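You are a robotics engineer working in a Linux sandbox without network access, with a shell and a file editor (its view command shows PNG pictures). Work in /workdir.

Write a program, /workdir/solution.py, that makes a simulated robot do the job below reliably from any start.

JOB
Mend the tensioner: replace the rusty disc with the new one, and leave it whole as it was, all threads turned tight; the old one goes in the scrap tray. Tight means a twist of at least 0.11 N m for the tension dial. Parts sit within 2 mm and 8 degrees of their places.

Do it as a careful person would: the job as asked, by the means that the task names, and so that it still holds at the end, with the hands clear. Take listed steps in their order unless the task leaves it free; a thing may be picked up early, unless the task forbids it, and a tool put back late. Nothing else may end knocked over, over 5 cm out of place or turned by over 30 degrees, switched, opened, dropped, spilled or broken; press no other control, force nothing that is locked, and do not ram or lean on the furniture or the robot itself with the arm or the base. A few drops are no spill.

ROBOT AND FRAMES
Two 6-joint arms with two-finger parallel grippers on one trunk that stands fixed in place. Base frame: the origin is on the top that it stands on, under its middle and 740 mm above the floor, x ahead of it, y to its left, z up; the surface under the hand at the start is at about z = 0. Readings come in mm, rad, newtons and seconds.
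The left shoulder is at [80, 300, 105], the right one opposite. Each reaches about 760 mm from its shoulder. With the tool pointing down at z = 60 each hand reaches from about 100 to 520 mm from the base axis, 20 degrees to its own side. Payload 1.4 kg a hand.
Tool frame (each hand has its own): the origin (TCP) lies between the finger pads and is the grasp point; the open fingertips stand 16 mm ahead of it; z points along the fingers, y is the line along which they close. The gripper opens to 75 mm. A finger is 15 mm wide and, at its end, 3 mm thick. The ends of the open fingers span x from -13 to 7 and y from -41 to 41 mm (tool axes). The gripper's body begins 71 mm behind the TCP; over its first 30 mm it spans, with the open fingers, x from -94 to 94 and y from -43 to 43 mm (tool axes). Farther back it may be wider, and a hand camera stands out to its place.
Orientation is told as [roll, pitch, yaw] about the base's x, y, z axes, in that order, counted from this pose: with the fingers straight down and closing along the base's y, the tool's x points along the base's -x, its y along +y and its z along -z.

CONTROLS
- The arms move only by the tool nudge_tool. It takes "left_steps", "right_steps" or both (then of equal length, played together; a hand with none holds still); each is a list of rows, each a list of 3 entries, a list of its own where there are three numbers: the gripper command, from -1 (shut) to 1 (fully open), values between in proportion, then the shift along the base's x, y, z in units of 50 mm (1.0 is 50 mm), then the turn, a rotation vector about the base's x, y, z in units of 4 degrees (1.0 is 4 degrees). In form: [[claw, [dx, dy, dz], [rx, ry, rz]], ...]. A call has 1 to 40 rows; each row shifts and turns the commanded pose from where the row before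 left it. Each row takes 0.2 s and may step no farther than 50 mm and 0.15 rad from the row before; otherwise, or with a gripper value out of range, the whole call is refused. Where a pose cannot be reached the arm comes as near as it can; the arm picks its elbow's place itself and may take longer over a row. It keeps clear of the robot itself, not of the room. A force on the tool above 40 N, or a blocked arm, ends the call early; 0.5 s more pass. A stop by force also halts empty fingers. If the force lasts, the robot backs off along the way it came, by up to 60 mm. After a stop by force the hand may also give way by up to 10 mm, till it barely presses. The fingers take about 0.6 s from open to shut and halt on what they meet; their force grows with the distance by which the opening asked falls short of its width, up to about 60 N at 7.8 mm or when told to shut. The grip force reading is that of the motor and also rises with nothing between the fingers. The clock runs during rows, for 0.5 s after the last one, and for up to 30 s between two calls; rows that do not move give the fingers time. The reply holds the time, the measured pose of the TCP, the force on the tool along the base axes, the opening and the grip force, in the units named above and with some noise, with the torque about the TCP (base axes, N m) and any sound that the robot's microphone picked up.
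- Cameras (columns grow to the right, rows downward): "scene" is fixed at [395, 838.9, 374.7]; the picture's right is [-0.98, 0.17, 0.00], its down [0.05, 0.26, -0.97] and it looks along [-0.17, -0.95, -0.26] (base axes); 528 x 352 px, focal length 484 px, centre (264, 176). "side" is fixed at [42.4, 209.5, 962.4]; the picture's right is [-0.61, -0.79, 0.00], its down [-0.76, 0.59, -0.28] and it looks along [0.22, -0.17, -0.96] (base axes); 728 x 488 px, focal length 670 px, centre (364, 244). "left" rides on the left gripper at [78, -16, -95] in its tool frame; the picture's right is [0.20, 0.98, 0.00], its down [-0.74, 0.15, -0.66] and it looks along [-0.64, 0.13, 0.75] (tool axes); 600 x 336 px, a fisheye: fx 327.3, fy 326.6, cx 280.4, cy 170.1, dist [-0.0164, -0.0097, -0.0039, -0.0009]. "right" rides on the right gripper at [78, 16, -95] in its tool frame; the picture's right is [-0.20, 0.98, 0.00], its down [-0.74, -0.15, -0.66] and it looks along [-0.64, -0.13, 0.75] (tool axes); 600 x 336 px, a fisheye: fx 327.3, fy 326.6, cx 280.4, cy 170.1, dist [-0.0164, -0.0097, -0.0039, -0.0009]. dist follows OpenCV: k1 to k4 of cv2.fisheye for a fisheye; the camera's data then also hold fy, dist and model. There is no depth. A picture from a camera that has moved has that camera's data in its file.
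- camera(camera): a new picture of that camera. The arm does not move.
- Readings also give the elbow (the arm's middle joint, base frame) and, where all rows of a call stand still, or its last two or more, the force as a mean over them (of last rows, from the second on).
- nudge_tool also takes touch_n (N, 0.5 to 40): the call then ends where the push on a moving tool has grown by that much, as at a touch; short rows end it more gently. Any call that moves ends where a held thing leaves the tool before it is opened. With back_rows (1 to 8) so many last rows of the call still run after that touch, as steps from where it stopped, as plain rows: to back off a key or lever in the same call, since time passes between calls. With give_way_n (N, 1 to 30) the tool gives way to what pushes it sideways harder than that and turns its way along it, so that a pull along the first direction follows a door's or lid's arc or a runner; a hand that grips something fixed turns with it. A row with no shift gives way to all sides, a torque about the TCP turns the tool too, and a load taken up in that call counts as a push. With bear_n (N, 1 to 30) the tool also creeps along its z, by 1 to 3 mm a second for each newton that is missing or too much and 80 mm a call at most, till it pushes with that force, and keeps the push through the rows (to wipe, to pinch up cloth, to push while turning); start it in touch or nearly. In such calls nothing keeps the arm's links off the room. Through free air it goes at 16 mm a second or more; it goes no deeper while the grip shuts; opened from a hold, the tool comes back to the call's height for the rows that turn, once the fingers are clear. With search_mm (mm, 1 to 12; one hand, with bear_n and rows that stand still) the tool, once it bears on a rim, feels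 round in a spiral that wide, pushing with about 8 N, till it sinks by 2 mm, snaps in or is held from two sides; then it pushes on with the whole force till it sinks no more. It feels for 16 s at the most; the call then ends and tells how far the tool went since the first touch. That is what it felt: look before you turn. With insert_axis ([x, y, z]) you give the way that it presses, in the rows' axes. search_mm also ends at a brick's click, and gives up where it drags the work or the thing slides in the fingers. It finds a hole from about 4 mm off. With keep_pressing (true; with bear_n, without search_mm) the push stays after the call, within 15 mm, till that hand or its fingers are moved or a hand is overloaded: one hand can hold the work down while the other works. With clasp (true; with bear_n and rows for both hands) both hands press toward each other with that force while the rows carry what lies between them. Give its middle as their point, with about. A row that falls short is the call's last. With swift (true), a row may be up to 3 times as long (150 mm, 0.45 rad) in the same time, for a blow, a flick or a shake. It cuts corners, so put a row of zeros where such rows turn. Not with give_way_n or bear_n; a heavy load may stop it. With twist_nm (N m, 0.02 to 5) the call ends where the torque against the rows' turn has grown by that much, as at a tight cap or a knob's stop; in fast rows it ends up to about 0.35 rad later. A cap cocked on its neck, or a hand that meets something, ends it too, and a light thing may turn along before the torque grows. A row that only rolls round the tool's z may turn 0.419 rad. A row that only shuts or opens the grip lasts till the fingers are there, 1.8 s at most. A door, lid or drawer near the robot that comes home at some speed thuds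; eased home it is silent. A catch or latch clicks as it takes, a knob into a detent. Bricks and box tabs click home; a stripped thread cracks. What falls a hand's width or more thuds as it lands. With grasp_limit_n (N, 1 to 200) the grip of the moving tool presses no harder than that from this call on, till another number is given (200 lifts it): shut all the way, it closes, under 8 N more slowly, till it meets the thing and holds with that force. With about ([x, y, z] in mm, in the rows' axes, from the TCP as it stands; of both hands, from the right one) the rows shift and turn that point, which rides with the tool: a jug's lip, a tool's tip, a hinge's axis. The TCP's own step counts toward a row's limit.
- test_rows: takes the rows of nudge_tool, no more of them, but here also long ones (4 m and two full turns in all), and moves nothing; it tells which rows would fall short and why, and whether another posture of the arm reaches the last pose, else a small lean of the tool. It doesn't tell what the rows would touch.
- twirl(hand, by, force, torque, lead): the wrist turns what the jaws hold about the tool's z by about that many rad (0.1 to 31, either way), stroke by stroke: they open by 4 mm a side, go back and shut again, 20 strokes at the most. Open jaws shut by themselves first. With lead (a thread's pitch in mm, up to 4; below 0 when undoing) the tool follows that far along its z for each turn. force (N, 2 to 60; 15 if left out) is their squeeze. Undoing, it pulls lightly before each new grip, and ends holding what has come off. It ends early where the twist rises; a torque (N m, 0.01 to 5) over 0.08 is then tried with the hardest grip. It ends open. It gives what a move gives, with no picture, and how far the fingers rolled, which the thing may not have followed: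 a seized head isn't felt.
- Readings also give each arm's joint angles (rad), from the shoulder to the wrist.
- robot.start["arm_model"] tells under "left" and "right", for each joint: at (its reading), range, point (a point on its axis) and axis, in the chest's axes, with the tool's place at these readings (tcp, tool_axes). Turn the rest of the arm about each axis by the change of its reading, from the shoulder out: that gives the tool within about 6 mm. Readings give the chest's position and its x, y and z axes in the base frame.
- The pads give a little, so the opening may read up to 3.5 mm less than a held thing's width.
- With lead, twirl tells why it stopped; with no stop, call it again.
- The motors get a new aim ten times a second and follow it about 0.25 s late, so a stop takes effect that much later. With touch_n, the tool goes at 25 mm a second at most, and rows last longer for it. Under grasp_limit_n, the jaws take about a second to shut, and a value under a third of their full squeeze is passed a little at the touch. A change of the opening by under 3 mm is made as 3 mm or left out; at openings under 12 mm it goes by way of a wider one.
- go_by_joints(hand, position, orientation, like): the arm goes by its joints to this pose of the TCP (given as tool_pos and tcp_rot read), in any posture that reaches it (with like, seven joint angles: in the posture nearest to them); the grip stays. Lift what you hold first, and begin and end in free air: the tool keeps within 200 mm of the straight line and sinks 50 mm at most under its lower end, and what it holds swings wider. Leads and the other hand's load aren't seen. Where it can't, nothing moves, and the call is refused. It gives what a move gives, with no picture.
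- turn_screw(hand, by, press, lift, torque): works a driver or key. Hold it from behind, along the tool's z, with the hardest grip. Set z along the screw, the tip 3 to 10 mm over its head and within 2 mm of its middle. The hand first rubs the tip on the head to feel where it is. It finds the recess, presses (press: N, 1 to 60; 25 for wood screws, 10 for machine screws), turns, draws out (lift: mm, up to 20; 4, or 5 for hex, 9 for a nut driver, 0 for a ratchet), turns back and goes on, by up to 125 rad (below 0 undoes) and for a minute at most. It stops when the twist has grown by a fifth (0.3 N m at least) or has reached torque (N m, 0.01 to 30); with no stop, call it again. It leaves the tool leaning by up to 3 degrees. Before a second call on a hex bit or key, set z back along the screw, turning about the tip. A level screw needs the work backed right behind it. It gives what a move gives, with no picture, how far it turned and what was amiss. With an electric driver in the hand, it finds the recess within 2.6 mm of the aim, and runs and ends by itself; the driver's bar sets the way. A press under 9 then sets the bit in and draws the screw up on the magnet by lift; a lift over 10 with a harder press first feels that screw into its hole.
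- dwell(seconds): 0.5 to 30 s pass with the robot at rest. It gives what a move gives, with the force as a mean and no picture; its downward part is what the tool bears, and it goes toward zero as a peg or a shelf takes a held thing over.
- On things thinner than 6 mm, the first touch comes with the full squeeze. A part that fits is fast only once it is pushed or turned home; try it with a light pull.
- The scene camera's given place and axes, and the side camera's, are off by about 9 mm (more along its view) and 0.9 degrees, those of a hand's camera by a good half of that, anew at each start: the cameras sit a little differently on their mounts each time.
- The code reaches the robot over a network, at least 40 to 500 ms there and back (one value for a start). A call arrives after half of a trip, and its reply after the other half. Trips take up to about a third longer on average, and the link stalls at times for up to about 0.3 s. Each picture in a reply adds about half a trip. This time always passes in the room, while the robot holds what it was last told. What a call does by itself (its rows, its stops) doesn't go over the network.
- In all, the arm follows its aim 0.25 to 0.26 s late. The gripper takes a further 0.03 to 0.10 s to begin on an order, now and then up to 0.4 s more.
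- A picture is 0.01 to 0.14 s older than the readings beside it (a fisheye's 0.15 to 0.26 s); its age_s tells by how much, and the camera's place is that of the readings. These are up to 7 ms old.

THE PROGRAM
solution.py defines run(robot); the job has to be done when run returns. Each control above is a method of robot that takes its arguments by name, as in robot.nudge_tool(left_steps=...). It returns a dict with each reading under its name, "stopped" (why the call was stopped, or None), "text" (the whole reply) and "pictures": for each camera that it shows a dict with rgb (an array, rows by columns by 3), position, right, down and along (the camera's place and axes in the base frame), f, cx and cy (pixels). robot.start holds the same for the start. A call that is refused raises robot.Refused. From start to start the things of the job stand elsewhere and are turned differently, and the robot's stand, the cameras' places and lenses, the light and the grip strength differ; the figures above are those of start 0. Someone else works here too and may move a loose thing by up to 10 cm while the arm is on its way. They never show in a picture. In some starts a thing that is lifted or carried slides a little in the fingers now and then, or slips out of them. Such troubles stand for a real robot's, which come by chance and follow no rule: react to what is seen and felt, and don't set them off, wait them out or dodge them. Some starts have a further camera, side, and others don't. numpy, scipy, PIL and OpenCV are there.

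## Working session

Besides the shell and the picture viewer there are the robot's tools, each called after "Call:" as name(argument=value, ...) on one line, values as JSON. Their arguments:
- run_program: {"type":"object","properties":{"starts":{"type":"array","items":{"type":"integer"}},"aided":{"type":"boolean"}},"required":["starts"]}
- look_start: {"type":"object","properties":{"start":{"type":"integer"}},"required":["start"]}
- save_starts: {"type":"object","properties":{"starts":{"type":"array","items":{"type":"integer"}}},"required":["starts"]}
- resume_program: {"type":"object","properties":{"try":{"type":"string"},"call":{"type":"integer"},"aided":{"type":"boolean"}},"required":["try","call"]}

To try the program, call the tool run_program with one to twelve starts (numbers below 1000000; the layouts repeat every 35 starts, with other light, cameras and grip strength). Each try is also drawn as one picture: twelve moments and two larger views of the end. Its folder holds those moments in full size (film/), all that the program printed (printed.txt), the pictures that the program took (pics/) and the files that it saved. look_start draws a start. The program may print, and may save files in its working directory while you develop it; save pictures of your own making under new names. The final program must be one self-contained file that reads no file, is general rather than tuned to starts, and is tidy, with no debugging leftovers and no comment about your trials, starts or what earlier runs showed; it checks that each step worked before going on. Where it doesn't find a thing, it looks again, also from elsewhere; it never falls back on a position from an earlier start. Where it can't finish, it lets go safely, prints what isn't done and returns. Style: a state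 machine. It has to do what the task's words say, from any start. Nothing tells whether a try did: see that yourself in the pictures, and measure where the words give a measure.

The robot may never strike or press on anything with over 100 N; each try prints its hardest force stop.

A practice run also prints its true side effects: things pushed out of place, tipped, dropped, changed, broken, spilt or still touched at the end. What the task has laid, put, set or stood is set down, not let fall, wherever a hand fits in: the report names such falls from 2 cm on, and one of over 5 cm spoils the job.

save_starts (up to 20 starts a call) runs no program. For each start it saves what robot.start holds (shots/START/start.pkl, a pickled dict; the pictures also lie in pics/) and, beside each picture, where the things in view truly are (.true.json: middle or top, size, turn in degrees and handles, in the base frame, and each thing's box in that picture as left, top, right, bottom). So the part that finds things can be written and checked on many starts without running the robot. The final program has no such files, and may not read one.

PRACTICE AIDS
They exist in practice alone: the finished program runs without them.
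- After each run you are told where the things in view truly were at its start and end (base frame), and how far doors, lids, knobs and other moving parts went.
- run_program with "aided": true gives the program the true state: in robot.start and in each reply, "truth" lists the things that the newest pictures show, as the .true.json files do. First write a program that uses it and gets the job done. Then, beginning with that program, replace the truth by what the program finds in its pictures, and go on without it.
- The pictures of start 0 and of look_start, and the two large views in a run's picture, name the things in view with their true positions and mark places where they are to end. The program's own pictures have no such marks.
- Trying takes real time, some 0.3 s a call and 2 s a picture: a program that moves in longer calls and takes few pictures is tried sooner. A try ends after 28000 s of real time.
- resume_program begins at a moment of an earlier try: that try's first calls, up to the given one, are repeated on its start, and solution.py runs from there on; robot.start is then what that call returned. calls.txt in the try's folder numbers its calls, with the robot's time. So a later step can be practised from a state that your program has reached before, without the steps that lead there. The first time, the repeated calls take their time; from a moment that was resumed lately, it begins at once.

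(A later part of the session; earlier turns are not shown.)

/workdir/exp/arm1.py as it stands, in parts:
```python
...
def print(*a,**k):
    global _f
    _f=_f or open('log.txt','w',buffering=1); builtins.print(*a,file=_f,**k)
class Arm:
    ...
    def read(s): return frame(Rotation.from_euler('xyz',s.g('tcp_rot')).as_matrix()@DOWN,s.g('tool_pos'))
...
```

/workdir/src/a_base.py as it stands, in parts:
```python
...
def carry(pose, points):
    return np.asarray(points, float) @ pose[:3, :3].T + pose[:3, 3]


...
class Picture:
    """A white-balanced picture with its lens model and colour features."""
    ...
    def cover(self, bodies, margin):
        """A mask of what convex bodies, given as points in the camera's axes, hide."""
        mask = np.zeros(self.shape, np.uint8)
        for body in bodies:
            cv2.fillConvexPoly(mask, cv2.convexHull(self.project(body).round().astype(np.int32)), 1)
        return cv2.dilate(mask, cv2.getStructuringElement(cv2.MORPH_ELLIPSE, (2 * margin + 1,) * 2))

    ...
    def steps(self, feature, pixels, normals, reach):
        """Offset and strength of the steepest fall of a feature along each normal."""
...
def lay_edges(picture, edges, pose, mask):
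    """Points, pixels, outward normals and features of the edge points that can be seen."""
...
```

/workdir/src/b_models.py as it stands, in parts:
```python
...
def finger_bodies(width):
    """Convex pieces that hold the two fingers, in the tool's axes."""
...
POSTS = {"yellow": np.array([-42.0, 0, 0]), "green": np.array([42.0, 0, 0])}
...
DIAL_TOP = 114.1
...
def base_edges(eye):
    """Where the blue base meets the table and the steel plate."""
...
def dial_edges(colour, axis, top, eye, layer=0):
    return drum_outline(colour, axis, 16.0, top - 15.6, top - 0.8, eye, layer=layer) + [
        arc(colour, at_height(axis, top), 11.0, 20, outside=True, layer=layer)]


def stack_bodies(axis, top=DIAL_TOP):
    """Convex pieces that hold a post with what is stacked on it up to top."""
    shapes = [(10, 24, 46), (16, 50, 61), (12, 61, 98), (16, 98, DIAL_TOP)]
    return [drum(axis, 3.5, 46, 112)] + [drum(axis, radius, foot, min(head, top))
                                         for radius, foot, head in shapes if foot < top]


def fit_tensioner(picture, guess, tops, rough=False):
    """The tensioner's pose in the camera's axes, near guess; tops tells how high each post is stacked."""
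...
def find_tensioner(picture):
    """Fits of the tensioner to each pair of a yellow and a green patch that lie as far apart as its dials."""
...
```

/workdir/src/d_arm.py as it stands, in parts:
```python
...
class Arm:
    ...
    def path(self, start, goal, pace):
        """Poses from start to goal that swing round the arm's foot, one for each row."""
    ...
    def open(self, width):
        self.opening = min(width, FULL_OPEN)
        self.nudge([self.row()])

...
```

```bash
cd /workdir && cat src/e_job.py; cat dev/dev.py
```

```text
# ---------------------------------------------------------------- the job

HIGH = 146.0         # a TCP this high carries a part clear over the dials
LOW = 70.0
HOVER = 45.0
ROLL = 1.4           # the hand turns the dial from this far on one side to as far on the other
PITCH = 1.0
GRIP = 28.0
TOUCH = 3.0
SNUG_NM = 0.1
TIGHT_NM = 0.28

# point: the middle of the part's underside in the tool's axes; lean: of the hand while the part is upright.
Held = namedtuple("Held", "part point lean")


class State(Enum):
    SURVEY = auto()
    CALIBRATE = auto()
    CHOOSE = auto()
    UNSCREW = auto()
    TAKE_OFF = auto()
    PARK = auto()
    SCRAP = auto()
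    SEARCH = auto()
    PICK = auto()
    PUT_ON = auto()
    SCREW_ON = auto()
    TIGHTEN = auto()
    RECOVER = auto()
    LET_GO = auto()
    RETREAT = auto()
    DONE = auto()


class Stuck(Exception):
    """The job cannot go on."""


class Slipped(Exception):
    """The part has left the fingers."""


def hand_points(width):
    """Points on the outside of the fingers, the gripper's body and the wrist, in the tool's axes."""
    fingers = finger_bodies(width)
    return np.vstack(fingers + [(body[:3] + body[3:]) / 2 for body in fingers]
                     + [grid((94, 23.5), (43, 21.5), (0, 1)) - 71 * UP,
                        [[-130, 0, -200], [-45, 50, -200], [-45, -50, -200]]])


def grip_pose(part, place, yaw, lean):
    """The tool's pose for taking a part whose underside is at place."""
    return tool_down(place + (part.clear + FINGER_FRONT * np.sin(lean)) * UP, yaw, lean, (0.5, 0, FINGER_TIP))


def at_least(pose, z):
    return shifted(pose, max(0.0, z - pose[2, 3]) * UP)


class Job:
    """A state machine: each state is the method of that name, which returns the next state."""

    def __init__(self, robot):
        self.robot = robot
        self.arms = [Arm(robot, side) for side in ("left", "right")]
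        self.arm = None
        self.tensioner = None
        self.colour = None          # of the dial on the post that is mended
        self.post = None
        self.lean = 0.0             # with which the hand works at the post
        self.stack = []             # the parts on that post, from the bottom up
        self.mended = []            # and those that are to be there in the end
        self.old = None             # the rusty disc
        self.places = {}            # of the loose parts, by name
        self.levels = []            # points where the table was felt
        self.rest = None            # outlines, as last seen
        self.tray = None
        self.wanted = None
        self.held = None
        self.scrapped = False
        self.tight = False

    def run(self):
        state, visits = State.SURVEY, Counter()
        while state is not State.DONE:
            visits[state] += 1
            try:
                if visits[state] > (40 if state is State.CHOOSE else 15):
                    raise Stuck("too many attempts")
                state = getattr(self, state.name.lower())()
            except Slipped:
                state = State.RECOVER
            except (Stuck, self.robot.Refused) as trouble:
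                print(f"Stopped in {state.name}: {trouble}")
                state = {State.LET_GO: State.RETREAT, State.RETREAT: State.DONE}.get(state, State.LET_GO)
        self.report()

    def report(self):
        undone = [text for text, done in (
            ("the rusty disc is not in the scrap tray", self.scrapped),
            ("the stack is not built up with the new disc", self.mended and self.stack == self.mended),
            ("the dial has not been turned tight", self.tight)) if not done]
        print("Not done: " + "; ".join(undone) + "." if undone else "The tensioner is mended.")

    # ---- seeing

    def tops(self):
        tops = dict.fromkeys(POSTS, DIAL_TOP)
        if self.colour:
            tops[self.colour] = self.stack[-1].seat + self.stack[-1].height if self.stack else self.mended[0].seat
        return tops

    def held_pose(self):
        return self.arm.pose @ inv(tool_down(ORIGIN, 0, self.held.lean, self.held.point))

    def look(self, at_tensioner=False):
        """A picture. One of the tensioner corrects the hand's pose; a held part is measured in the fingers."""
        picture = self.arm.picture()
        fingers = picture.hidden
        if self.held:
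            body = drum(ORIGIN, self.held.part.radius, 0, self.held.part.height)
            picture.hidden = fingers | picture.cover([carry(inv(picture.pose) @ self.held_pose(), body)], 5)
        if at_tensioner:
            for rough in (False, True):
                fit = fit_tensioner(picture, inv(picture.pose) @ self.tensioner, self.tops(), rough)
                if fit.hits > 60 and fit.share > 0.7:
                    picture.pose = self.tensioner @ inv(fit.pose)
                    self.arm.correct(picture.pose)
                    break
        if self.held:
            fit = fit_part(picture, self.held.part, self.held_pose(), [2, 2, 0.15, 0.03, 0.03], hidden=fingers)
            if fit.share > 0.5:
                point = carry(inv(self.arm.pose), fit.pose[:3, 3])
                self.held = self.held._replace(point=np.r_[point[:2], self.held.point[2]])
        return picture

    def note_furniture(self, picture):
        """Remember the fullest views of the rest and of the tray."""
        for name, outline in (("rest", find_rest(picture)), ("tray", find_tray(picture))):
            known = getattr(self, name)
            if outline is not None and (known is None or cv2.contourArea(outline) > cv2.contourArea(known)):
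                setattr(self, name, outline)

    def on_table(self, point, above=0.0):
        """The point, at the height at which the table was felt nearby."""
        weights = [1 / (apart(level, point) + 5) ** 3 for level in self.levels]
        felt = np.average([level[2] for level in self.levels], weights=weights) if weights else 0.0
        return at_height(point, felt + above)

    def others(self, part):
        return [place for name, place in self.places.items() if name != part.name]

    # ---- moving

    def room(self, pose, width, part=None):
        """How far the hand, at this pose, stays from each thing but the part and from the board behind."""
        things = [(carry(self.tensioner, post), 16, DIAL_TOP) for post in POSTS.values()]
        things += [(carry(self.tensioner, [x, 0, 0]), 48, 25) for x in (-62, -20, 20, 62)]
        things += [(place, 16, place[2] + 16) for name, place in self.places.items() if not part or name != part.name]
        points = carry(pose, hand_points(width))
        gaps = [np.maximum(apart(points, middle) - radius, points[:, 2] - top).min() for middle, radius, top in things]
        behind = carry(inv(self.tensioner), points)
        board = max(105.0, carry(inv(self.tensioner), pose[:3, 3])[1] + 55)
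        return np.array(gaps + [(board + 0.4 * behind[:, 2] - behind[:, 1]).min()])

    def travel(self, goal):
        """Go up, across and down to the goal, no higher than the things on the way need."""
        arm = self.arm
        for height in (LOW, HIGH):
            route = [arm.within_reach(at_least(pose, height)) for pose in (arm.pose, goal)]
            if all(self.room(pose, arm.opening).min() > 15 for pose in arm.path(*route, 20)):
                break
        stopped = arm.move(*route, goal)
        self.check_grip()
        if stopped:
            raise Stuck(arm.reply["stopped"])

    def rise(self, by, **options):
        stopped = self.arm.move(shifted(self.arm.pose, by * UP), **{"pace": 10, **options})
        self.check_grip()
        return stopped

    def withdraw(self, arm, inward):
        """Draw a hand up and back, to look this far inwards from straight ahead."""
        azimuth = -np.sign(arm.foot[1]) * inward
        arm.opening = FULL_OPEN
        arm.move(arm.within_reach(at_least(arm.pose, 165)),
                 arm.within_reach(tool_down(arm.foot + 175 * heading(azimuth) + 170 * UP, azimuth, 0.1)))

    def stance(self, pose_for, place, width, part=None, leans=LEANS):
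        """The yaw and lean with which the hand best works at a place; pose_for(yaw, lean) is its pose there."""
        arm, choices = self.arm, []
        for swing in np.arange(-4, 5) * 0.35:
            yaw = arm.azimuth(place) + swing
            for lean in leans:
                pose = pose_for(yaw, lean)
                if arm.reaches(pose) and arm.reaches(shifted(pose, HOVER * UP)):
                    crowding = (np.maximum(16 - self.room(pose, width, part), 0) ** 2).sum()
                    choices.append((crowding + 10 * swing ** 2 + 200 * lean, yaw, lean, pose))
                    break
        for _, yaw, lean, pose in sorted(choices, key=lambda choice: choice[0]):
            if arm.accepts(arm.within_reach(at_least(pose, HIGH)), shifted(pose, HOVER * UP), pose):
                return yaw, lean
        return None

    def view_of(self, point, yaw, z=150.0, lean=0.0):
        """A pose at height z whose camera sees the point beside the fingertips, or None."""
        for lean in LEANS[LEANS >= lean]:
            pose = tool_down(z * UP, yaw, lean)
            eye, ray = carry(pose, self.arm.mount[:3, 3]), pose[:3, :3] @ [-0.42, 0, 0.91]
            pose = shifted(pose, at_height(point - eye - ray * (point[2] - eye[2]) / ray[2], 0))
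            if self.arm.reaches(pose):
                clear = self.room(pose, FULL_OPEN).min() > 12 and carry(inv(self.tensioner), pose[:3, 3])[1] < 80
                return pose if clear and self.arm.accepts(self.arm.within_reach(at_least(pose, HIGH)), pose) else None
        return None

    def views(self, first=None):
        """Pictures of the table, each with the point that it is aimed at: first that one, then the nearest."""
        arm = self.arm
        side = np.sign(arm.foot[1])
        points = [arm.foot + radius * heading(side * angle) for radius, angles in (
            (150, (-1.0, -0.2, 0.6)), (280, (-1.2, -0.7, -0.2, 0.3)), (420, (-1.2, -0.85, -0.5, -0.15, 0.2)))
            for angle in angles]
        points.sort(key=lambda point: apart(point, self.post if first is None else first))
        for point in ([] if first is None else [at_height(first, 0)]) + points:
            poses = (self.view_of(point, arm.azimuth(point) + swing) for swing in (0, -0.7, 0.7, -1.4, 1.4))
            pose = next((pose for pose in poses if pose is not None), None)
            if pose is not None:
                self.travel(pose)
                yield self.look(), point

    # ---- holding

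    def check_grip(self):
        if self.held and self.arm.width < self.held.part.width - 5:
            raise Slipped

    def holding(self, place, yaw, lean=None):
        """The tool's pose that brings the held part's underside to a place."""
        return tool_down(place, yaw, self.held.lean if lean is None else lean, self.held.point)

    def take_hold(self, part, place, lean):
        """Shut the fingers on the part that stands at place; tells whether they have it."""
        self.arm.shut(GRIP)
        if not part.width - 4 < self.arm.width < part.width + 2:
            self.arm.open(2 * part.radius + 18)
            return False
        self.held = Held(part, carry(inv(self.arm.pose), place) * [1, 0, 1], lean)
        return True

    def set_down(self, place, yaw, lean=None):
        """Lower the held part till it stands, let go and draw back; where it stood is returned."""
        arm, part = self.arm, self.held.part
        arm.move(self.holding(place + 12 * UP, yaw, lean), pace=12)
        for _ in range(3):
            self.check_grip()
            arm.move(self.holding(place - 12 * UP, yaw, lean), pace=2, touch_n=TOUCH)
            self.check_grip()
            stands = carry(arm.pose, self.held.point)
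            if stands[2] < place[2] + 5:
                break
        self.held = None
        arm.open(part.width + 14)
        self.rise(HOVER - 10)
        return stands

    # ---- states: finding the work

    def survey(self):
        """Look for the tensioner with both hands, and give the job to the nearer one."""
        for inward in (0.7, 0.1, 1.1, -0.5):
            found = []
            for arm in self.arms:
                self.withdraw(arm, inward)
                picture = arm.picture()
                arm.measure_mount(picture)
                found += [(fit.hits, picture.pose @ fit.pose) for fit in find_tensioner(picture)]
            hits, pose = max(found, key=lambda item: item[0], default=(0, None))
            if hits > 80:
                self.tensioner = upright(at_height(carry(pose, 50 * UP), 0), bearing(pose[:3, 0]))
                self.arm, idle = sorted(self.arms, key=lambda arm: apart(arm.foot, pose[:3, 3]))
                self.withdraw(idle, -0.4)
                return State.CALIBRATE
        raise Stuck("the tensioner is not in sight")

    def calibrate(self):
        """View the tensioner from several sides, to learn the arm's errors and which disc is rusty."""
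        arm, middle = self.arm, carry(self.tensioner, 20 * UP)
        rust = {(colour, index): [] for colour in POSTS for index in (0, 1)}
        for view in (None, (0, 165, 0.3), (-0.9, 150, 0.4), (0.9, 150, 0.4), (0.5, 155, 0), (-0.5, 155, 0)):
            if view:
                swing, z, lean = view
                pose = self.view_of(middle, arm.azimuth(middle) + swing, z, lean)
                if pose is None:
                    continue
                self.travel(pose)
            picture = arm.picture()
            arm.measure_mount(picture)
            fits = find_tensioner(picture) + [
                fit_tensioner(picture, inv(picture.pose) @ self.tensioner, self.tops(), rough=True)]
            fit = max(fits, key=lambda fit: fit.hits)
            if fit.hits > 80 and fit.share > 0.7:
                picture.pose = self.tensioner @ inv(fit.pose)
                arm.calibrate(picture.pose)
                self.note_furniture(picture)
                for colour, index in rust:
                    rust[colour, index] += rust_on(picture, carry(self.tensioner, POSTS[colour] + FLANGES[index] * UP))
        if len(arm.sightings) < 3 or not arm.mount_shifts:
            return State.SURVEY
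        rust = {disc: np.median(values or [0]) for disc, values in rust.items()}
        self.colour, index = max(rust, key=rust.get)
        self.post = carry(self.tensioner, POSTS[self.colour])
        self.stack = stack_of(self.colour)
        self.mended = list(self.stack)
        self.old = self.stack[index] = rusty(self.stack[index])
        self.mended[index] = self.mended[index]._replace(name="new disc")
        above = at_height(self.post, POST_TOP + 28)
        self.lean = next(lean for lean in LEANS if arm.reaches(tool_down(above, arm.azimuth(above), lean)))
        return State.CHOOSE

    def choose(self):
        """The next step, from where the parts are."""
        if self.old in self.stack:
            return State.UNSCREW if len(self.stack) == len(self.mended) else State.TAKE_OFF
< truncated lines 326-395 >
...= apart(local, post) > 122
        for place in self.places.values():
            free &= apart(spots, place) > 58
        for outline in (self.rest, self.tray):
            if outline is not None:
                free &= np.array([depth_in(outline, spot) < -45 for spot in spots])
        spots = spots[free]
        while len(spots):
            spot = spots[np.argmin(apart(spots, self.post))]
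            yield self.on_table(spot)
            spots = spots[apart(spots, spot) > 35]

    def park(self):
        """Stand the held part on a bare spot of the table."""
        part = self.held.part
        for spot in self.parking_spots():
            stance = self.stance(lambda yaw, lean: self.holding(spot, yaw), spot, part.width + 14,
                                 leans=[self.held.lean])
            if stance is None:
                continue
            self.travel(self.holding(spot + 70 * UP, stance[0]))
            if is_bare(self.look(), spot, 30):
                stands = self.set_down(spot, stance[0])
                self.levels.append(stands)
                seen = find_part(self.look(), part, stands, 10)
                self.places[part.name], self.wanted = stands, part
                return State.CHOOSE if seen is not None else State.SEARCH
        raise Stuck(f"there is no room for the {part.name}")

    def scrap(self):
        """Lay the rusty disc in the middle of the tray."""
        for picture, _ in self.views(None if self.tray is None else middle_of(self.tray, 0)):
            tray = find_tray(picture)
            if tray is not None:
                break
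        else:
            raise Stuck("the scrap tray is not in sight")
        known, self.tray = self.tray, tray
        spot = self.on_table(middle_of(tray, 0), TRAY_FLOOR)
        if known is None or apart(spot, middle_of(known, 0)) > 15:
            return State.SCRAP
        stance = self.stance(lambda yaw, lean: self.holding(spot, yaw, lean), spot, self.old.width + 14)
        if stance is None:
            raise Stuck("the scrap tray is out of reach")
        self.travel(self.holding(spot + 60 * UP, *stance))
        tray = find_tray(self.look())
        if tray is None or depth_in(tray, spot) < 20:
            return State.SCRAP
        self.set_down(spot, *stance)
        self.scrapped = True
        return State.CHOOSE

    # ---- states: putting together

    def search(self):
        """Look over the table for the wanted part."""
        part = self.wanted
        first = self.places.get(part.name, None if self.rest is None else middle_of(self.rest, 0))
        self.arm.opening = FULL_OPEN
        for picture, point in self.views(first):
            rest, place = find_rest(picture), None
            if rest is not None:
                self.rest = rest
                place = find_part(picture, part, self.on_table(middle_of(rest, 0), REST_TOP), 22, self.others(part))
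            if place is None:
                place = find_part(picture, part, self.on_table(point), 150, self.others(part))
            if place is not None:
                self.places[part.name] = place
                return State.CHOOSE
        raise Stuck(f"the {part.name} is not in sight")

    def pick(self):
        """Take the wanted part up from where it stands."""
        arm, part = self.arm, self.wanted
        place = self.places[part.name]
        width = 2 * part.radius + 20
        stance = self.stance(lambda yaw, lean: grip_pose(part, place, yaw, lean), place, width, part,
                             LEANS[LEANS >= self.lean])
        if stance is None:
            raise Stuck(f"the {part.name} is out of reach")
        arm.opening = width
        self.travel(shifted(grip_pose(part, place, *stance), HOVER * UP))
        for step in range(6):
            seen = find_part(self.look(), part, place, 8 if step else 25, self.others(part))
            if seen is None:
                self.rise(max(0.0, LOW - arm.pose[2, 3]))
                return State.SEARCH
            place = self.places[part.name] = at_height(seen, place[2])
            goal = grip_pose(part, place, *stance)
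            miss = gap(goal, arm.pose)
            if norm(miss[:2]) < 1.3 and abs(miss[2]) < 0.8 or step == 5:
                break
            if step:
                arm.move(goal, pace=3, touch_n=2 * TOUCH)
            else:
                arm.move(shifted(goal, 25 * UP), shifted(goal, 6 * UP), pace=10)
        if not self.take_hold(part, place, stance[1]):
            self.rise(HOVER)
            return State.SEARCH
        del self.places[part.name]
        self.rise(20)
        return State.SCRAP if part == self.old else State.PUT_ON

    def line_up(self):
        """Bring the hole of the held part just over the post's tip, coming from above."""
        for above in (6, 4.5, 3.5, 3, 2.5, 2.5, 2.5):
            self.look(at_tensioner=True)
            miss = carry(self.arm.pose, self.held.point) - at_height(self.post, POST_TOP)
            if norm(miss[:2]) < 0.55 and 0 < miss[2] < 7:
                return
            self.arm.move(self.holding(at_height(self.post, POST_TOP + above), self.arm.azimuth(self.post)), pace=6)
            self.check_grip()

    def put_on(self):
        """Thread the held part onto the post and lower it to its seat."""
        arm, part = self.arm, self.held.part
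        yaw, is_dial = arm.azimuth(self.post), part == self.mended[-1]
        seat = part.seat + is_dial * THREAD
        self.travel(arm.within_reach(self.holding(at_height(self.post, POST_TOP + 14), yaw)))
        self.line_up()
        for attempt in range(8):
            arm.move(self.holding(at_height(self.post, seat - 7), yaw), pace=2, touch_n=TOUCH + attempt // 3 * 2)
            self.check_grip()
            self.look(at_tensioner=True)
            z = carry(arm.pose, self.held.point)[2]
            if z < seat + 2.5:
                break
            if z > POST_TOP - 3:
                self.rise(5)
                self.line_up()
        else:
            self.rise(POST_TOP + 10 - z)
            raise Stuck(f"the {part.name} does not go onto the post")
        if is_dial:
            arm.move(self.at_dial(-ROLL, THREAD - 2), start=self.at_dial(0, THREAD))
        self.stack.append(part)
        self.held = None
        arm.open(part.width + 14)
        self.rise(HIGH - 6 - arm.pose[2, 3])
        return State.CHOOSE

    def dial_rise(self):
        """How far the dial stands above its seat, or None where it is not seen on the post."""
        dial = self.mended[-1]
        fit = fit_part(self.look(at_tensioner=True), dial, upright(at_height(self.post, dial.seat + THREAD / 2)),
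                       [0.3, 0.3, 3, 0.02, 0.02], grid((0, 1), (0, 1), (5, 0.5)))
        return fit.pose[2, 3] - dial.seat if fit.share > 0.6 else None

    def screw_on(self):
        """Run the dial down its thread with a light grip till it is snug."""
        arm, dial = self.arm, self.mended[-1]
        self.reach_down(dial, THREAD / 2)
        rise = self.dial_rise()
        if rise is None:
            raise Stuck("the dial is not on its post")
        for _ in range(14):
            arm.move(self.at_dial(ROLL, rise))
            arm.shut(GRIP / 2)
            snug = arm.move(self.at_dial(-ROLL, rise - 1.2), start=self.at_dial(ROLL, rise), twist_nm=SNUG_NM)
            arm.open(dial.width + 16)
            rise = max(0.0, rise - PITCH * ROLL / np.pi)
            if snug:
                break
        arm.move(self.at_dial(0, rise))
        rise = self.dial_rise()
        return State.TIGHTEN if rise is not None and rise < 0.8 else State.SCREW_ON

    def tighten(self):
        """Turn the dial slowly till the twist stops the hand, and once more to see that it holds."""
        arm, dial = self.arm, self.mended[-1]
        arm.move(self.at_dial(0.8, 0))
        arm.shut(1.3 * GRIP)
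        stops = 0
        for _ in range(3):
            roll = wrapped(bearing(-arm.pose[:3, 0]) - arm.azimuth(self.post))
            arm.move(self.at_dial(roll - 0.8, -0.1), start=self.at_dial(roll, 0), pace=5, twist_nm=TIGHT_NM)
            stops = stops + 1 if "torque" in (arm.reply["stopped"] or "") else 0
            if stops == 2:
                break
        arm.open(dial.width + 16)
        arm.move(self.at_dial(0, 0))
        rise = self.dial_rise()
        self.tight = stops == 2 and rise is not None and rise < 0.8
        return State.RETREAT if self.tight else State.SCREW_ON

    # ---- states: troubles and the end

    def recover(self):
        """Find out where a part that left the fingers has gone."""
        part, self.held = self.held.part, None
        self.places[part.name], self.wanted = self.on_table(self.arm.pose[:3, 3]), part
        self.arm.open(part.width + 16)
        self.rise(max(0.0, HIGH - 6 - self.arm.pose[2, 3]))
        return State.SEARCH

    def let_go(self):
        """Stand a held part on the table before giving up."""
        if self.held:
            self.park()
        return State.RETREAT

    def retreat(self):
        if self.arm:
            if not self.held:
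                self.arm.open(max(self.arm.width, 48))
            self.rise(max(0.0, HIGH - 6 - self.arm.pose[2, 3]))
            self.withdraw(self.arm, 0.0)
        return State.DONE


def run(robot):
    Job(robot).run()


# ================= development hooks
import pickle, builtins, time as _time, os, traceback
np.set_printoptions(precision=2, suppress=True, linewidth=200)
_log=None; _calls=[0]; _job=[None]
def log(*a):
    global _log
    _log=_log or open('log.txt','w',buffering=1); builtins.print(*a,file=_log)
class Spy:
    def __init__(s,r): s.r=r; s.start=r.start; s.Refused=r.Refused; s.truth=None
    def __getattr__(s,k):
        f=getattr(s.r,k)
        def g(**kw):
            _calls[0]+=1; out=f(**kw)
            if k=='camera': s.last_cam=out
            if k=='test_rows' and 'fall short' in out['text']: log('    test_rows:',out['text'][:300].replace('\n',' | '))
            return out
        return g
def _wrap(cls,name,after):
    f=getattr(cls,name)
    def g(self,*a,**k):
        out=f(self,*a,**k); after(self,out,*a,**k); return out
    setattr(cls,name,g)
def _nudged(s,out,rows,**k):
    P=s.pose; r=s.reply
    extra=[f'{q}:{str(v)[:150]}' for q,v in r.items() if 'reach' in q or 'sound' in q or 'heard' in q or 'microphone' in q]
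    log(f"  #{_calls[0]} t{r['time']} {s.side[0]} n{len(rows)}",P[:3,3].round(1),'tilt',np.degrees(P[:2,2]).round(1),'F',r[s.side+'_wrist_force'],'Tz',r[s.side+'_wrist_torque'][2],'w',s.width,*[f'{a}={b}' for a,b in k.items()],(r['stopped'] or '')[11:75],*extra)
_wrap(Arm,'nudge',_nudged)
def _pictured(s,p):
    j=_job[0]; c=s.robot.last_cam
    pickle.dump(dict(pictures=c['pictures'],truth=c.get('truth'),cam=p.pose,mount=s.mount,width=s.width,joints=s.joints,pose=s.pose,W=j.tensioner,state=j._state,
        held=j.held and (j.held.part.name,j.held.point,j.held.lean),places=dict(j.places)),open(f'{_calls[0]:03d}.pkl','wb'))
_wrap(Arm,'picture',_pictured)
_ft=fit_tensioner
def fit_tensioner(p,g,tops,rough=False):
    f=_ft(p,g,tops,rough); _job[0]._ft=f
    if rough or f.hits<90: log('    tens',rough,f.hits,round(f.share,2))
    return f
_fp=fit_part
def fit_part(p,part,guess,sigma,moves=None,hidden=None):
    f=_fp(p,part,guess,sigma,moves,hidden); _job[0]._fp=f; return f
def _looked(s,p,at_tensioner=False):
    t=f'    #{_calls[0]} look'
    if at_tensioner: t+=f' tens {s._ft.hits} tcp-post {(s.arm.pose[:3,3]-s.post).round(2)} trim {s.arm.trim[:3].round(1)}{np.degrees(s.arm.trim[3:]).round(1)}'
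    if s.held:
        t+=f' held {s._fp.hits}/{s._fp.share:.2f} pt {s.held.point} dz {s._fp.x[2]:.2f} tilt {np.degrees(s._fp.x[3:]).round(1)}'
        if at_tensioner: t+=f' rel {carry(s.arm.pose,s.held.point)-s.post}'
    log(t)
_wrap(Job,'look',_looked)
_fnd=find_part
def find_part(p,part,near,reach,others=()):
    o=_fnd(p,part,near,reach,others); f=getattr(_job[0],'_fp',None); log('    find',part.name,near,reach,'->',o,f and (f.hits,round(f.share,2))); return o
_bare=is_bare
def is_bare(p,s,r):
    o=_bare(p,s,r); log('    bare',s,o); return o
_wrap(Arm,'measure_mount',lambda s,o,p:log('    mount',s.side,len(s.mount_shifts),s.mount_shifts and s.mount_shifts[-1]*[1,1,1,57,57,57]))
_wrap(Arm,'calibrate',lambda s,o,c:log('    calib',np.degrees(s.errors[:6]),s.errors[6:],'trim',s.trim[:3],np.degrees(s.trim[3:])))
_wrap(Job,'stance',lambda s,o,f,place,*a,**k:log('    stance',place,o and np.degrees([wrapped(o[0]-s.arm.azimuth(place)),o[1]]).round()))
_wrap(Job,'set_down',lambda s,o,*a,**k:log('    stands',o))
_wrap(Job,'dial_rise',lambda s,o:log('    rise',o,s._fp.hits))
_wrap(Job,'calibrate',lambda s,o:log('    tensioner',s.tensioner[:3,3],np.degrees(bearing(s.tensioner[:3,0])),s.colour,s.old and s.old.seat,'lean',s.lean,'rest',s.rest is not None and cv2.minAreaRect(s.rest),'tray',s.tray is not None and cv2.minAreaRect(s.tray)))
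def _freeze(j):
    nm=lambda p:p and p.name
    d={k:v for k,v in vars(j).items() if k not in('robot','arms','arm','_ft','_fp')}
    d.update(stack=[nm(p) for p in j.stack],mended=[nm(p) for p in j.mended],old=j.old and j.old.seat,wanted=nm(j.wanted),held=j.held and (nm(j.held.part),*j.held[1:]))
    d['arms']=[{k:v for k,v in vars(a).items() if k!='robot'} for a in j.arms]; d['arm']=j.arm and j.arms.index(j.arm); return d
def _thaw(d,robot):
    j=Job.__new__(Job); vars(j).update(globals().get('DEFAULTS',{})); vars(j).update(d); j.robot=robot; j.arms=[]
    for v in d['arms']:
        a=Arm.__new__(Arm); vars(a).update(v); a.robot=robot; j.arms.append(a)
    j.arm=None if d['arm'] is None else j.arms[d['arm']]
    if j.colour:
        S=stack_of(j.colour); base=[p for p in S if p.seat==d['old']][0]; j.old=rusty(base)
        P={p.name:p for p in S+[j.old,base._replace(name='new disc')]}
        j.stack=[P[n] for n in d['stack']]; j.mended=[P[n] for n in d['mended']]; j.wanted=P.get(d['wanted']); j.held=d['held'] and Held(P[d['held'][0]],*d['held'][1:])
    return j
def _state_hook(name):
    f=getattr(Job,name)
    def g(s):
        s._state=name.upper()
        if name!='choose':
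            log(f'== {name.upper()} at call {_calls[0]}',s.held.part.name if s.held else s.wanted.name if s.wanted and name in('pick','search') else '')
            pickle.dump(_freeze(s),open(f'state{_calls[0]:03d}.pk','wb'))
            if name in globals().get('STOP_AT',()): return State.DONE
        return f(s)
    setattr(Job,name,g)
for _s in State:
    if _s is not State.DONE: _state_hook(_s.name.lower())
def run(robot):
    robot=Spy(robot); t=_time.process_time()
    if globals().get('RESUME'):
        d=pickle.loads(RESUME[1]); _calls[0]=RESUME[0]; j=_job[0]=_thaw(d,robot); first=State[d['_state']]
        j.survey=lambda:(vars(j).pop('survey'),first)[1]
    else:
        _job[0]=j=Job(robot)
    try: j.run()
    except Exception: log(traceback.format_exc()); raise
    log('cpu',_time.process_time()-t)
```

```bash
cd /workdir && sed -n 320,400p src/e_job.py; ls runs tools; ls runs/013_start21 | head -50
```

```text
        return State.CHOOSE

    def choose(self):
        """The next step, from where the parts are."""
        if self.old in self.stack:
            return State.UNSCREW if len(self.stack) == len(self.mended) else State.TAKE_OFF
        if self.scrapped and self.stack == self.mended:
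            return State.SCREW_ON
        self.wanted = self.mended[len(self.stack)] if self.scrapped else self.old
        return State.PICK if self.wanted.name in self.places else State.SEARCH

    # ---- states: taking apart

    def reach_down(self, part, rise=0.0):
        """Bring the open fingers round a part on the post."""
        arm = self.arm
        goal = grip_pose(part, at_height(self.post, part.seat + rise), arm.azimuth(self.post), self.lean)
        arm.opening = part.width + 16
        self.travel(arm.within_reach(at_least(goal, HIGH - 6)))
        self.look(at_tensioner=True)
        arm.move(at_least(goal, HIGH - 10), shifted(goal, 5 * UP), pace=10)
        for _ in range(5):
            self.look(at_tensioner=True)
            miss = gap(goal, arm.pose)
            if norm(miss[:2]) < 1.2 and abs(miss[2]) < 0.8:
                break
            arm.move(goal, pace=3, touch_n=2 * TOUCH)

    def at_dial(self, roll, rise):
        dial = self.mended[-1]
        return grip_pose(dial, at_height(self.post, dial.seat + rise + 1), self.arm.azimuth(self.post) + roll,
                         self.lean)

    def unscrew(self):
        """Turn the dial back stroke by stroke till a light pull brings it off."""
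        arm, dial = self.arm, self.stack[-1]
        self.reach_down(dial, 1)
        for stroke in range(20):
            before, after = (min(THREAD, turns * PITCH * ROLL / np.pi) for turns in (stroke, stroke + 1))
            arm.move(self.at_dial(-ROLL, before))
            if not self.take_hold(dial, at_height(self.post, dial.seat + before), self.lean):
                self.rise(25)
                return State.UNSCREW
            arm.move(self.at_dial(ROLL, after), start=self.at_dial(-ROLL, before))
            z = arm.pose[2, 3]
            if not self.rise(11, pace=2.5, touch_n=TOUCH) and arm.pose[2, 3] > z + 6:
                self.stack.pop()
                self.travel(self.holding(at_height(self.post, POST_TOP + 10), arm.azimuth(self.post)))
                self.look(at_tensioner=True)
                return State.PARK
            self.held = None
            arm.open(dial.width + 16)
        raise Stuck("the dial does not come off")

    def take_off(self):
        """Lift the top part off the post."""
        part = self.stack[-1]
        self.reach_down(part)
        if not self.take_hold(part, at_height(self.post, part.seat), self.lean):
            self.rise(HIGH - 6 - self.arm.pose[2, 3])
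            return State.TAKE_OFF
        self.stack.pop()
        self.look(at_tensioner=True)
        self.arm.move(self.holding(at_height(self.post, POST_TOP + 8), self.arm.azimuth(self.post)), pace=7)
        self.check_grip()
        return State.SCRAP if part == self.old else State.PARK

    def parking_spots(self):
        """Places for a part, away from all that is known to be there, the nearest to the post first."""
        arm = self.arm
        spots = self.post + grid((320, 12), (320, 12), (0, 1))
        local, radius = carry(inv(self.tensioner), spots), apart(spots, arm.foot)
        free = (radius > 175) & (radius < 360) & (local[:, 1] < 20) & (spots[:, 0] > arm.foot[0] + 60)
        free &= apart(spots, ORIGIN) > 190
        for post in POSTS.values():
            free &= apart(local, post) > 122
        for place in self.places.values():
            free &= apart(spots, place) > 58
        for outline in (self.rest, self.tray):
            if outline is not None:
                free &= np.array([depth_in(outline, spot) < -45 for spot in spots])
runs:
001_start0
004_start7
005_start7
006_start7
007_start7
008_start7
009_start7
010_start7
011_start7
012_start7
013_start21
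013_start34

tools:
crop.py
last.sh
mont.py
mp.py
overview.py
002.pkl
004.pkl
006.pkl
009.pkl
012.pkl
015.pkl
018.pkl
021.pkl
calls.txt
film
film.png
log.txt
pics
printed.txt
solution.py
state000.pk
state005.pk
state021.pk
```

```bash
cd /workdir && grep -v 'tens True' runs/013_start21/log.txt; cat runs/013_start21/calls.txt | cut -c1-160 | head -60; cat tools/mp.py
```

```text
    mount left 1 [ 3.15  1.38 -2.7  -0.22  0.27 -0.09]
    mount right 1 [-4.75  0.78  5.9   0.19  0.05 -0.21]
== SURVEY at call 0 
  #1 t3.1 l n11 [194.2 184.5 169.9] tilt [ 4.3 -3.8] F [0.3, 0.6, 0.4] Tz 0.02 w 75.0 
    mount left 2 [ 3.17  1.46 -2.72 -0.2   0.29 -0.05]
  #3 t6.4 r n13 [ 195.2 -188.4  171.6] tilt [4.5 3.8] F [0.2, -0.4, 0.7] Tz -0.04 w 75.0 
    mount right 2 [-4.69  1.2   6.3   0.31 -0.04 -0.07]
  #5 t9.6 l n11 [220.3 370.7 169.8] tilt [5.2 2.5] F [-0.6, 0.0, 0.1] Tz 0.0 w 75.0 
== CALIBRATE at call 5 
    mount right 3 [-4.7   1.2   6.28  0.3  -0.04 -0.06]
    calib [ 0.11  0.72  0.43  0.56  0.18 -0.11] [4.51 4.62 4.95] trim [0. 0. 0.] [-0.  0.  0.]
  #8 t11.9 r n6 [ 252.2 -196.2  164.2] tilt [14.2  8.5] F [-0.3, 0.3, -0.3] Tz -0.02 w 75.0 
    mount right 4 [-4.83  0.93  5.93  0.29  0.11 -0.21]
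    calib [ 2.39 -0.06  0.6   1.25  0.3   2.08] [13.14  1.52  3.24] trim [0.08 0.16 0.12] [-0.06  0.1   0.16]
  #11 t15.2 r n11 [ 217.9 -115.3  148.5] tilt [22.2 -7.2] F [0.0, -1.0, 0.7] Tz -0.01 w 75.0 
    mount right 5 [-4.74  0.61  5.78  0.11  0.08 -0.24]
  #14 t19.7 r n17 [ 325.9 -240.   149. ] tilt [ 2.4 23.5] F [0.4, 0.3, -0.7] Tz -0.03 w 75.0 
    mount right 6 [-4.77  1.59  6.22  0.4  -0.03  0.08]
  #17 t22.4 r n8 [ 322.  -166.8  157.6] tilt [0.2 0.1] F [-0.2, -1.7, -0.8] Tz 0.02 w 75.0 
    mount right 7 [-4.73  0.7   5.89  0.3   0.12 -0.36]
  #20 t25.7 r n11 [ 292.5 -152.1  154.5] tilt [-0.2 -0.1] F [0.3, 0.3, 0.0] Tz -0.03 w 75.0 
    mount right 8 [-4.77  0.89  5.97  0.23  0.05 -0.17]
    calib [ 2.6   0.56 -0.94  1.98  0.35  2.36] [11.55 -0.55 -1.71] trim [ 0.27  0.01 -0.11] [ 0.13 -0.28 -0.04]
    tensioner [ 322.5 -133.8    0. ] -42.743455468359215 yellow 46 lean 0.0 rest ((183.4933319091797, 23.26604652404785), (72.07846069335938, 72.66889190673828), 20.239225387573242) tray ((507.7236328125, -268.2005920410156), (96.31121063232422, 132.2271728515625), 48.117820739746094)
== UNSCREW at call 21 
cpu 3.886082458
1 3.1 s nudge_tool
2 3.1 s camera
3 6.4 s nudge_tool
4 6.5 s camera
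5 9.6 s nudge_tool
6 9.7 s camera
7 10.1 s test_rows
8 11.9 s nudge_tool
9 11.9 s camera
10 12.4 s test_rows
11 15.2 s nudge_tool
12 15.2 s camera
13 15.7 s test_rows
14 19.7 s nudge_tool
15 19.7 s camera
16 20.2 s test_rows
17 22.4 s nudge_tool
18 22.5 s camera
19 22.9 s test_rows
20 25.7 s nudge_tool
21 25.8 s camera
import sys, cv2, numpy as np, pickle
out=sys.argv[1]; cols=int(sys.argv[2]); sc=float(sys.argv[3]); fs=sys.argv[4:]
ims=[]
for f in fs:
    d=pickle.load(open(f,'rb')); im=list(d['pictures'].values())[0]['rgb'][...,::-1]
    cv2.imwrite(f[:-4]+'.png',im)
    im=cv2.resize(im,None,fx=sc,fy=sc,interpolation=cv2.INTER_CUBIC if sc>1 else cv2.INTER_AREA)
    im=(255*(im/255.)**0.7).astype(np.uint8)
    cv2.putText(im,f.split('/')[-1][:-4],(5,15),0,0.5,(0,255,255),1); ims.append(im)
h=max(i.shape[0] for i in ims); w=max(i.shape[1] for i in ims)
ims=[cv2.copyMakeBorder(i,0,h-i.shape[0],0,w-i.shape[1],0) for i in ims]
while len(ims)%cols: ims.append(np.zeros_like(ims[0]))
cv2.imwrite(out,np.vstack([np.hstack(ims[r*cols:(r+1)*cols]) for r in range(len(ims)//cols)]))
```

```bash
cd /workdir && cat > tools/ovt.py <<'E'
# overlay of the tensioner fit:  ovt.py out scale pkls...
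import sys,pickle; sys.path.insert(0,'/workdir')
import numpy as np, cv2
src=''.join(open(f'/workdir/src/{n}').read() for n in ('a_base.py','b_models.py','c_parts.py','d_arm.py'))
exec(src)
def load(f):
    d=pickle.load(open(f,'rb')); raw=list(d['pictures'].values())[0]; p=Picture(raw); p.pose=d['cam']
    p.hidden=p.cover([carry(inv(d['mount']),b) for b in finger_bodies(d['width'])],2); return d,p,raw['rgb']
if __name__=='__main__':
  ims=[]; sc=float(sys.argv[2])
  for f in sys.argv[3:]:
    d,p,rgb=load(f); tops=dict.fromkeys(POSTS,DIAL_TOP)
    fits=find_tensioner(p)+([fit_tensioner(p,inv(p.pose)@d['W'],tops,True)] if d['W'] is not None else [])
    fit=max(fits,key=lambda f:f.hits); print(f,[(f.hits,round(f.share,2)) for f in fits])
    eye=inv(fit.pose)[:3,3]; edges=base_edges(eye)
    for c in POSTS: edges+=dial_edges(c,POSTS[c],DIAL_TOP,eye,1)
    mask=np.maximum(p.cover([carry(fit.pose,b) for c in POSTS for b in stack_bodies(POSTS[c])],3),2*p.hidden)
    pts,px,n,ft=lay_edges(p,edges,fit.pose,mask)
    im=cv2.resize((255*(rgb[...,::-1]/255.)**0.7).astype(np.uint8),None,fx=sc,fy=sc,interpolation=cv2.INTER_CUBIC)
    for k in set(ft):
        s=ft==k; o,st=p.steps(k,px[s],n[s],3)
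        for q,oo,ss in zip(px[s],o,st):
            cv2.circle(im,tuple(((q+.5)*sc).astype(int)),2,(0,255,0) if ss>.05 and abs(oo)<.8 else (0,0,255) if ss>.05 else (255,0,255),-1)
    lo=np.maximum(((px.min(0)-20)*sc).astype(int),0); hi=((px.max(0)+20)*sc).astype(int)
    ims.append(im[lo[1]:hi[1],lo[0]:hi[0]])
  h=max(i.shape[0] for i in ims); w=max(i.shape[1] for i in ims)
  ims=[cv2.copyMakeBorder(i,0,h-i.shape[0],0,w-i.shape[1],0) for i in ims]
  while len(ims)%2: ims.append(np.zeros_like(ims[0]))
  cv2.imwrite(sys.argv[1],np.vstack([np.hstack(ims[r*2:r*2+2]) for r in range(len(ims)//2)]))
E
python3 tools/ovt.py tmp/o.png 2.5 runs/013_start21/{009,012,015,018}.pkl
```

```text
runs/013_start21/009.pkl [(57, 0.25), (183, 0.73), (56, 0.2), (33, 0.14), (42, 0.17), (18, 0.07), (183, 0.73)]
runs/013_start21/012.pkl [(10, 0.07), (44, 0.3), (43, 0.23), (10, 0.05), (137, 0.62), (21, 0.1), (44, 0.19), (138, 0.62)]
runs/013_start21/015.pkl [(16, 0.13), (63, 0.33), (21, 0.12), (10, 0.06), (12, 0.07), (24, 0.11), (11, 0.06), (64, 0.25), (35, 0.14), (129, 0.5), (128, 0.5)]
runs/013_start21/018.pkl [(65, 0.25), (66, 0.25), (19, 0.09), (121, 0.48), (7, 0.03), (163, 0.65), (163, 0.65), (7, 0.03), (162, 0.64)]
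```

View /workdir/tmp/o.png

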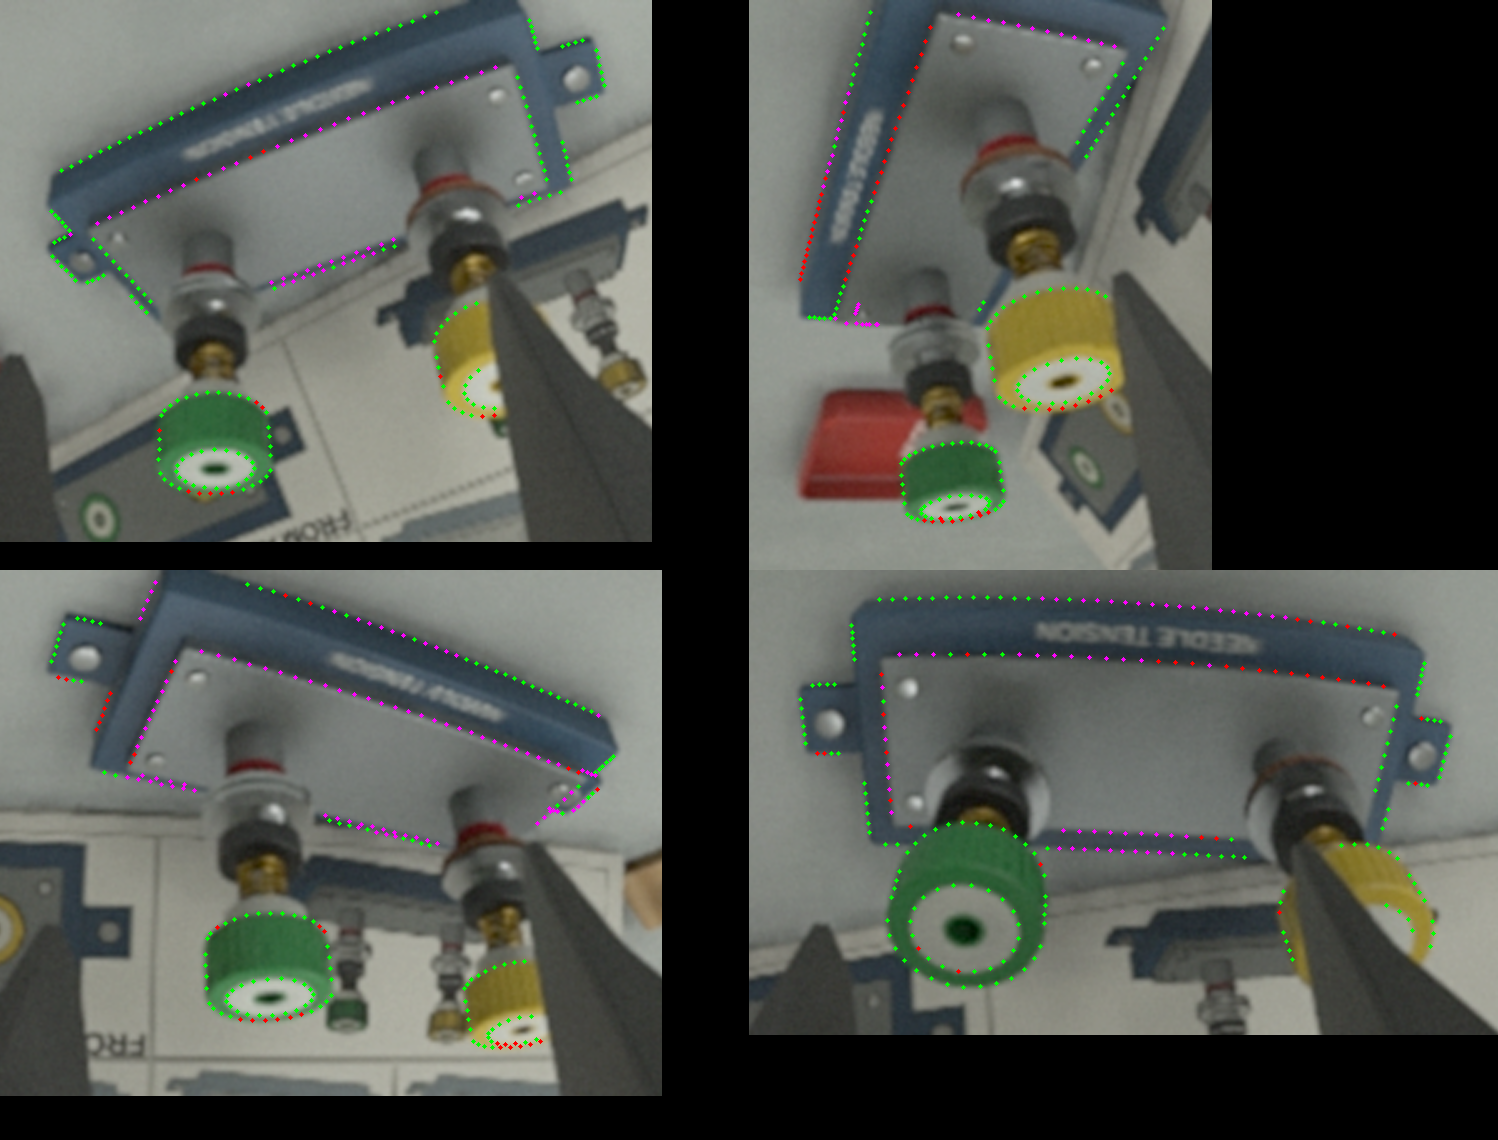

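```bash
cd /workdir && cat > tmp/t1.py <<'E'
import sys,glob; sys.path.insert(0,'tools')
import ovt; from ovt import *
np.set_printoptions(precision=2,suppress=True,linewidth=200)
fe=ovt.fit_edges
for f in sorted(glob.glob('runs/013_start*/*.pkl')):
    d,p,rgb=load(f); tops=dict.fromkeys(POSTS,DIAL_TOP)
    ovt.fit_edges=fe
    fits=ovt.find_tensioner(p)
    if not fits: continue
    b=max(fits,key=lambda f:f.hits)
    if b.hits<100: continue
    s=f[-17:]
    r,g,bl=cv2.split(p.rgb); ref=None
    for k,c in ((1,.05),(1,.025),(1.1,.035),(1.2,.04),(1.4,.05)):
        p.features['blue']=bl-k*r
        ovt.fit_edges=lambda *a,**kw:fe(*a,contrast=c,**kw)
        q=ovt.fit_tensioner(p,b.pose,tops); q=ovt.fit_tensioner(p,q.pose,tops)
        tip=carry(q.pose,[-42,0,108]); ref=tip if ref is None else ref
        s+=f' | {q.hits} {q.share:.2f} {(tip-ref)}'
    print(s)
E
python3 tmp/t1.py
```

```text
3_start21/004.pkl | 165 0.72 [0. 0. 0.] | 178 0.78 [-0.01 -0.05 -0.3 ] | 191 0.84 [-0.05 -0.12 -0.54] | 208 0.91 [-0.04 -0.07 -0.44] | 211 0.93 [-0.03 -0.03 -0.26]
3_start21/006.pkl | 165 0.72 [0. 0. 0.] | 180 0.79 [-0.01 -0.05 -0.37] | 193 0.85 [-0.04 -0.09 -0.41] | 208 0.91 [-0.05 -0.06 -0.31] | 214 0.93 [-0.04 -0.02 -0.12]
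3_start21/009.pkl | 183 0.73 [0. 0. 0.] | 193 0.78 [-0.03  0.   -0.14] | 204 0.82 [-0.02  0.01 -0.02] | 216 0.87 [-0.    0.05  0.13] | 212 0.85 [0.01 0.07 0.28]
3_start21/012.pkl | 136 0.61 [0. 0. 0.] | 142 0.65 [-0.17  0.09 -1.03] | 164 0.74 [-0.05  0.02 -0.01] | 174 0.78 [ 0.02 -0.02  0.47] | 188 0.85 [ 0.09 -0.07  0.82]
3_start21/015.pkl | 128 0.50 [0. 0. 0.] | 153 0.60 [-0.03  0.06 -0.22] | 160 0.62 [-0.17  0.12 -0.67] | 194 0.76 [-0.17  0.12 -0.51] | 205 0.80 [-0.12  0.11 -0.33]
3_start21/018.pkl | 163 0.65 [0. 0. 0.] | 195 0.77 [ 0.    0.01 -0.02] | 232 0.92 [-0.    0.03 -0.14] | 248 0.98 [-0.    0.04 -0.15] | 239 0.95 [ 0.    0.04 -0.09]
3_start21/021.pkl | 187 0.83 [0. 0. 0.] | 194 0.86 [ 0.02 -0.01  0.03] | 205 0.91 [ 0.06 -0.04  0.2 ] | 207 0.92 [ 0.1  -0.06  0.33] | 207 0.92 [ 0.12 -0.07  0.4 ]
3_start34/002.pkl | 202 0.77 [0. 0. 0.] | 223 0.85 [0.01 0.   0.04] | 239 0.92 [-0.03 -0.02 -0.17] | 255 0.98 [-0.05  0.03 -0.12] | 241 0.92 [-0.05  0.07 -0.02]
3_start34/006.pkl | 200 0.77 [0. 0. 0.] | 219 0.84 [0.03 0.   0.06] | 237 0.91 [-0.02 -0.01 -0.13] | 258 0.99 [-0.03  0.03 -0.07] | 249 0.95 [-0.03  0.07  0.05]
3_start34/009.pkl | 167 0.67 [0. 0. 0.] | 192 0.77 [-0.02 -0.02 -0.14] | 219 0.88 [-0.02 -0.   -0.21] | 232 0.93 [-0.02  0.01 -0.15] | 223 0.89 [-0.02  0.01 -0.09]
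3_start34/012.pkl | 199 0.83 [0. 0. 0.] | 201 0.84 [0.01 0.   0.13] | 213 0.89 [ 0.05  0.02 -0.2 ] | 212 0.89 [ 0.06  0.03 -0.28] | 211 0.88 [ 0.06  0.04 -0.35]
3_start34/015.pkl | 120 0.51 [0. 0. 0.] | 136 0.57 [-0.04  0.02 -0.24] | 160 0.68 [ 0.06  0.04 -0.96] | 194 0.83 [ 0.06  0.08 -0.83] | 195 0.83 [ 0.08  0.1  -0.69]
3_start34/018.pkl | 193 0.73 [0. 0. 0.] | 223 0.84 [0.   0.   0.01] | 247 0.94 [ 0.01  0.02 -0.04] | 252 0.96 [ 0.01  0.03 -0.02] | 244 0.93 [0.   0.04 0.06]
3_start34/021.pkl | 195 0.96 [0. 0. 0.] | 199 0.98 [-0.   -0.03  0.11] | 202 0.99 [ 0.   -0.06  0.3 ] | 202 0.99 [ 0.   -0.09  0.47] | 198 0.97 [ 0.01 -0.13  0.67]
```

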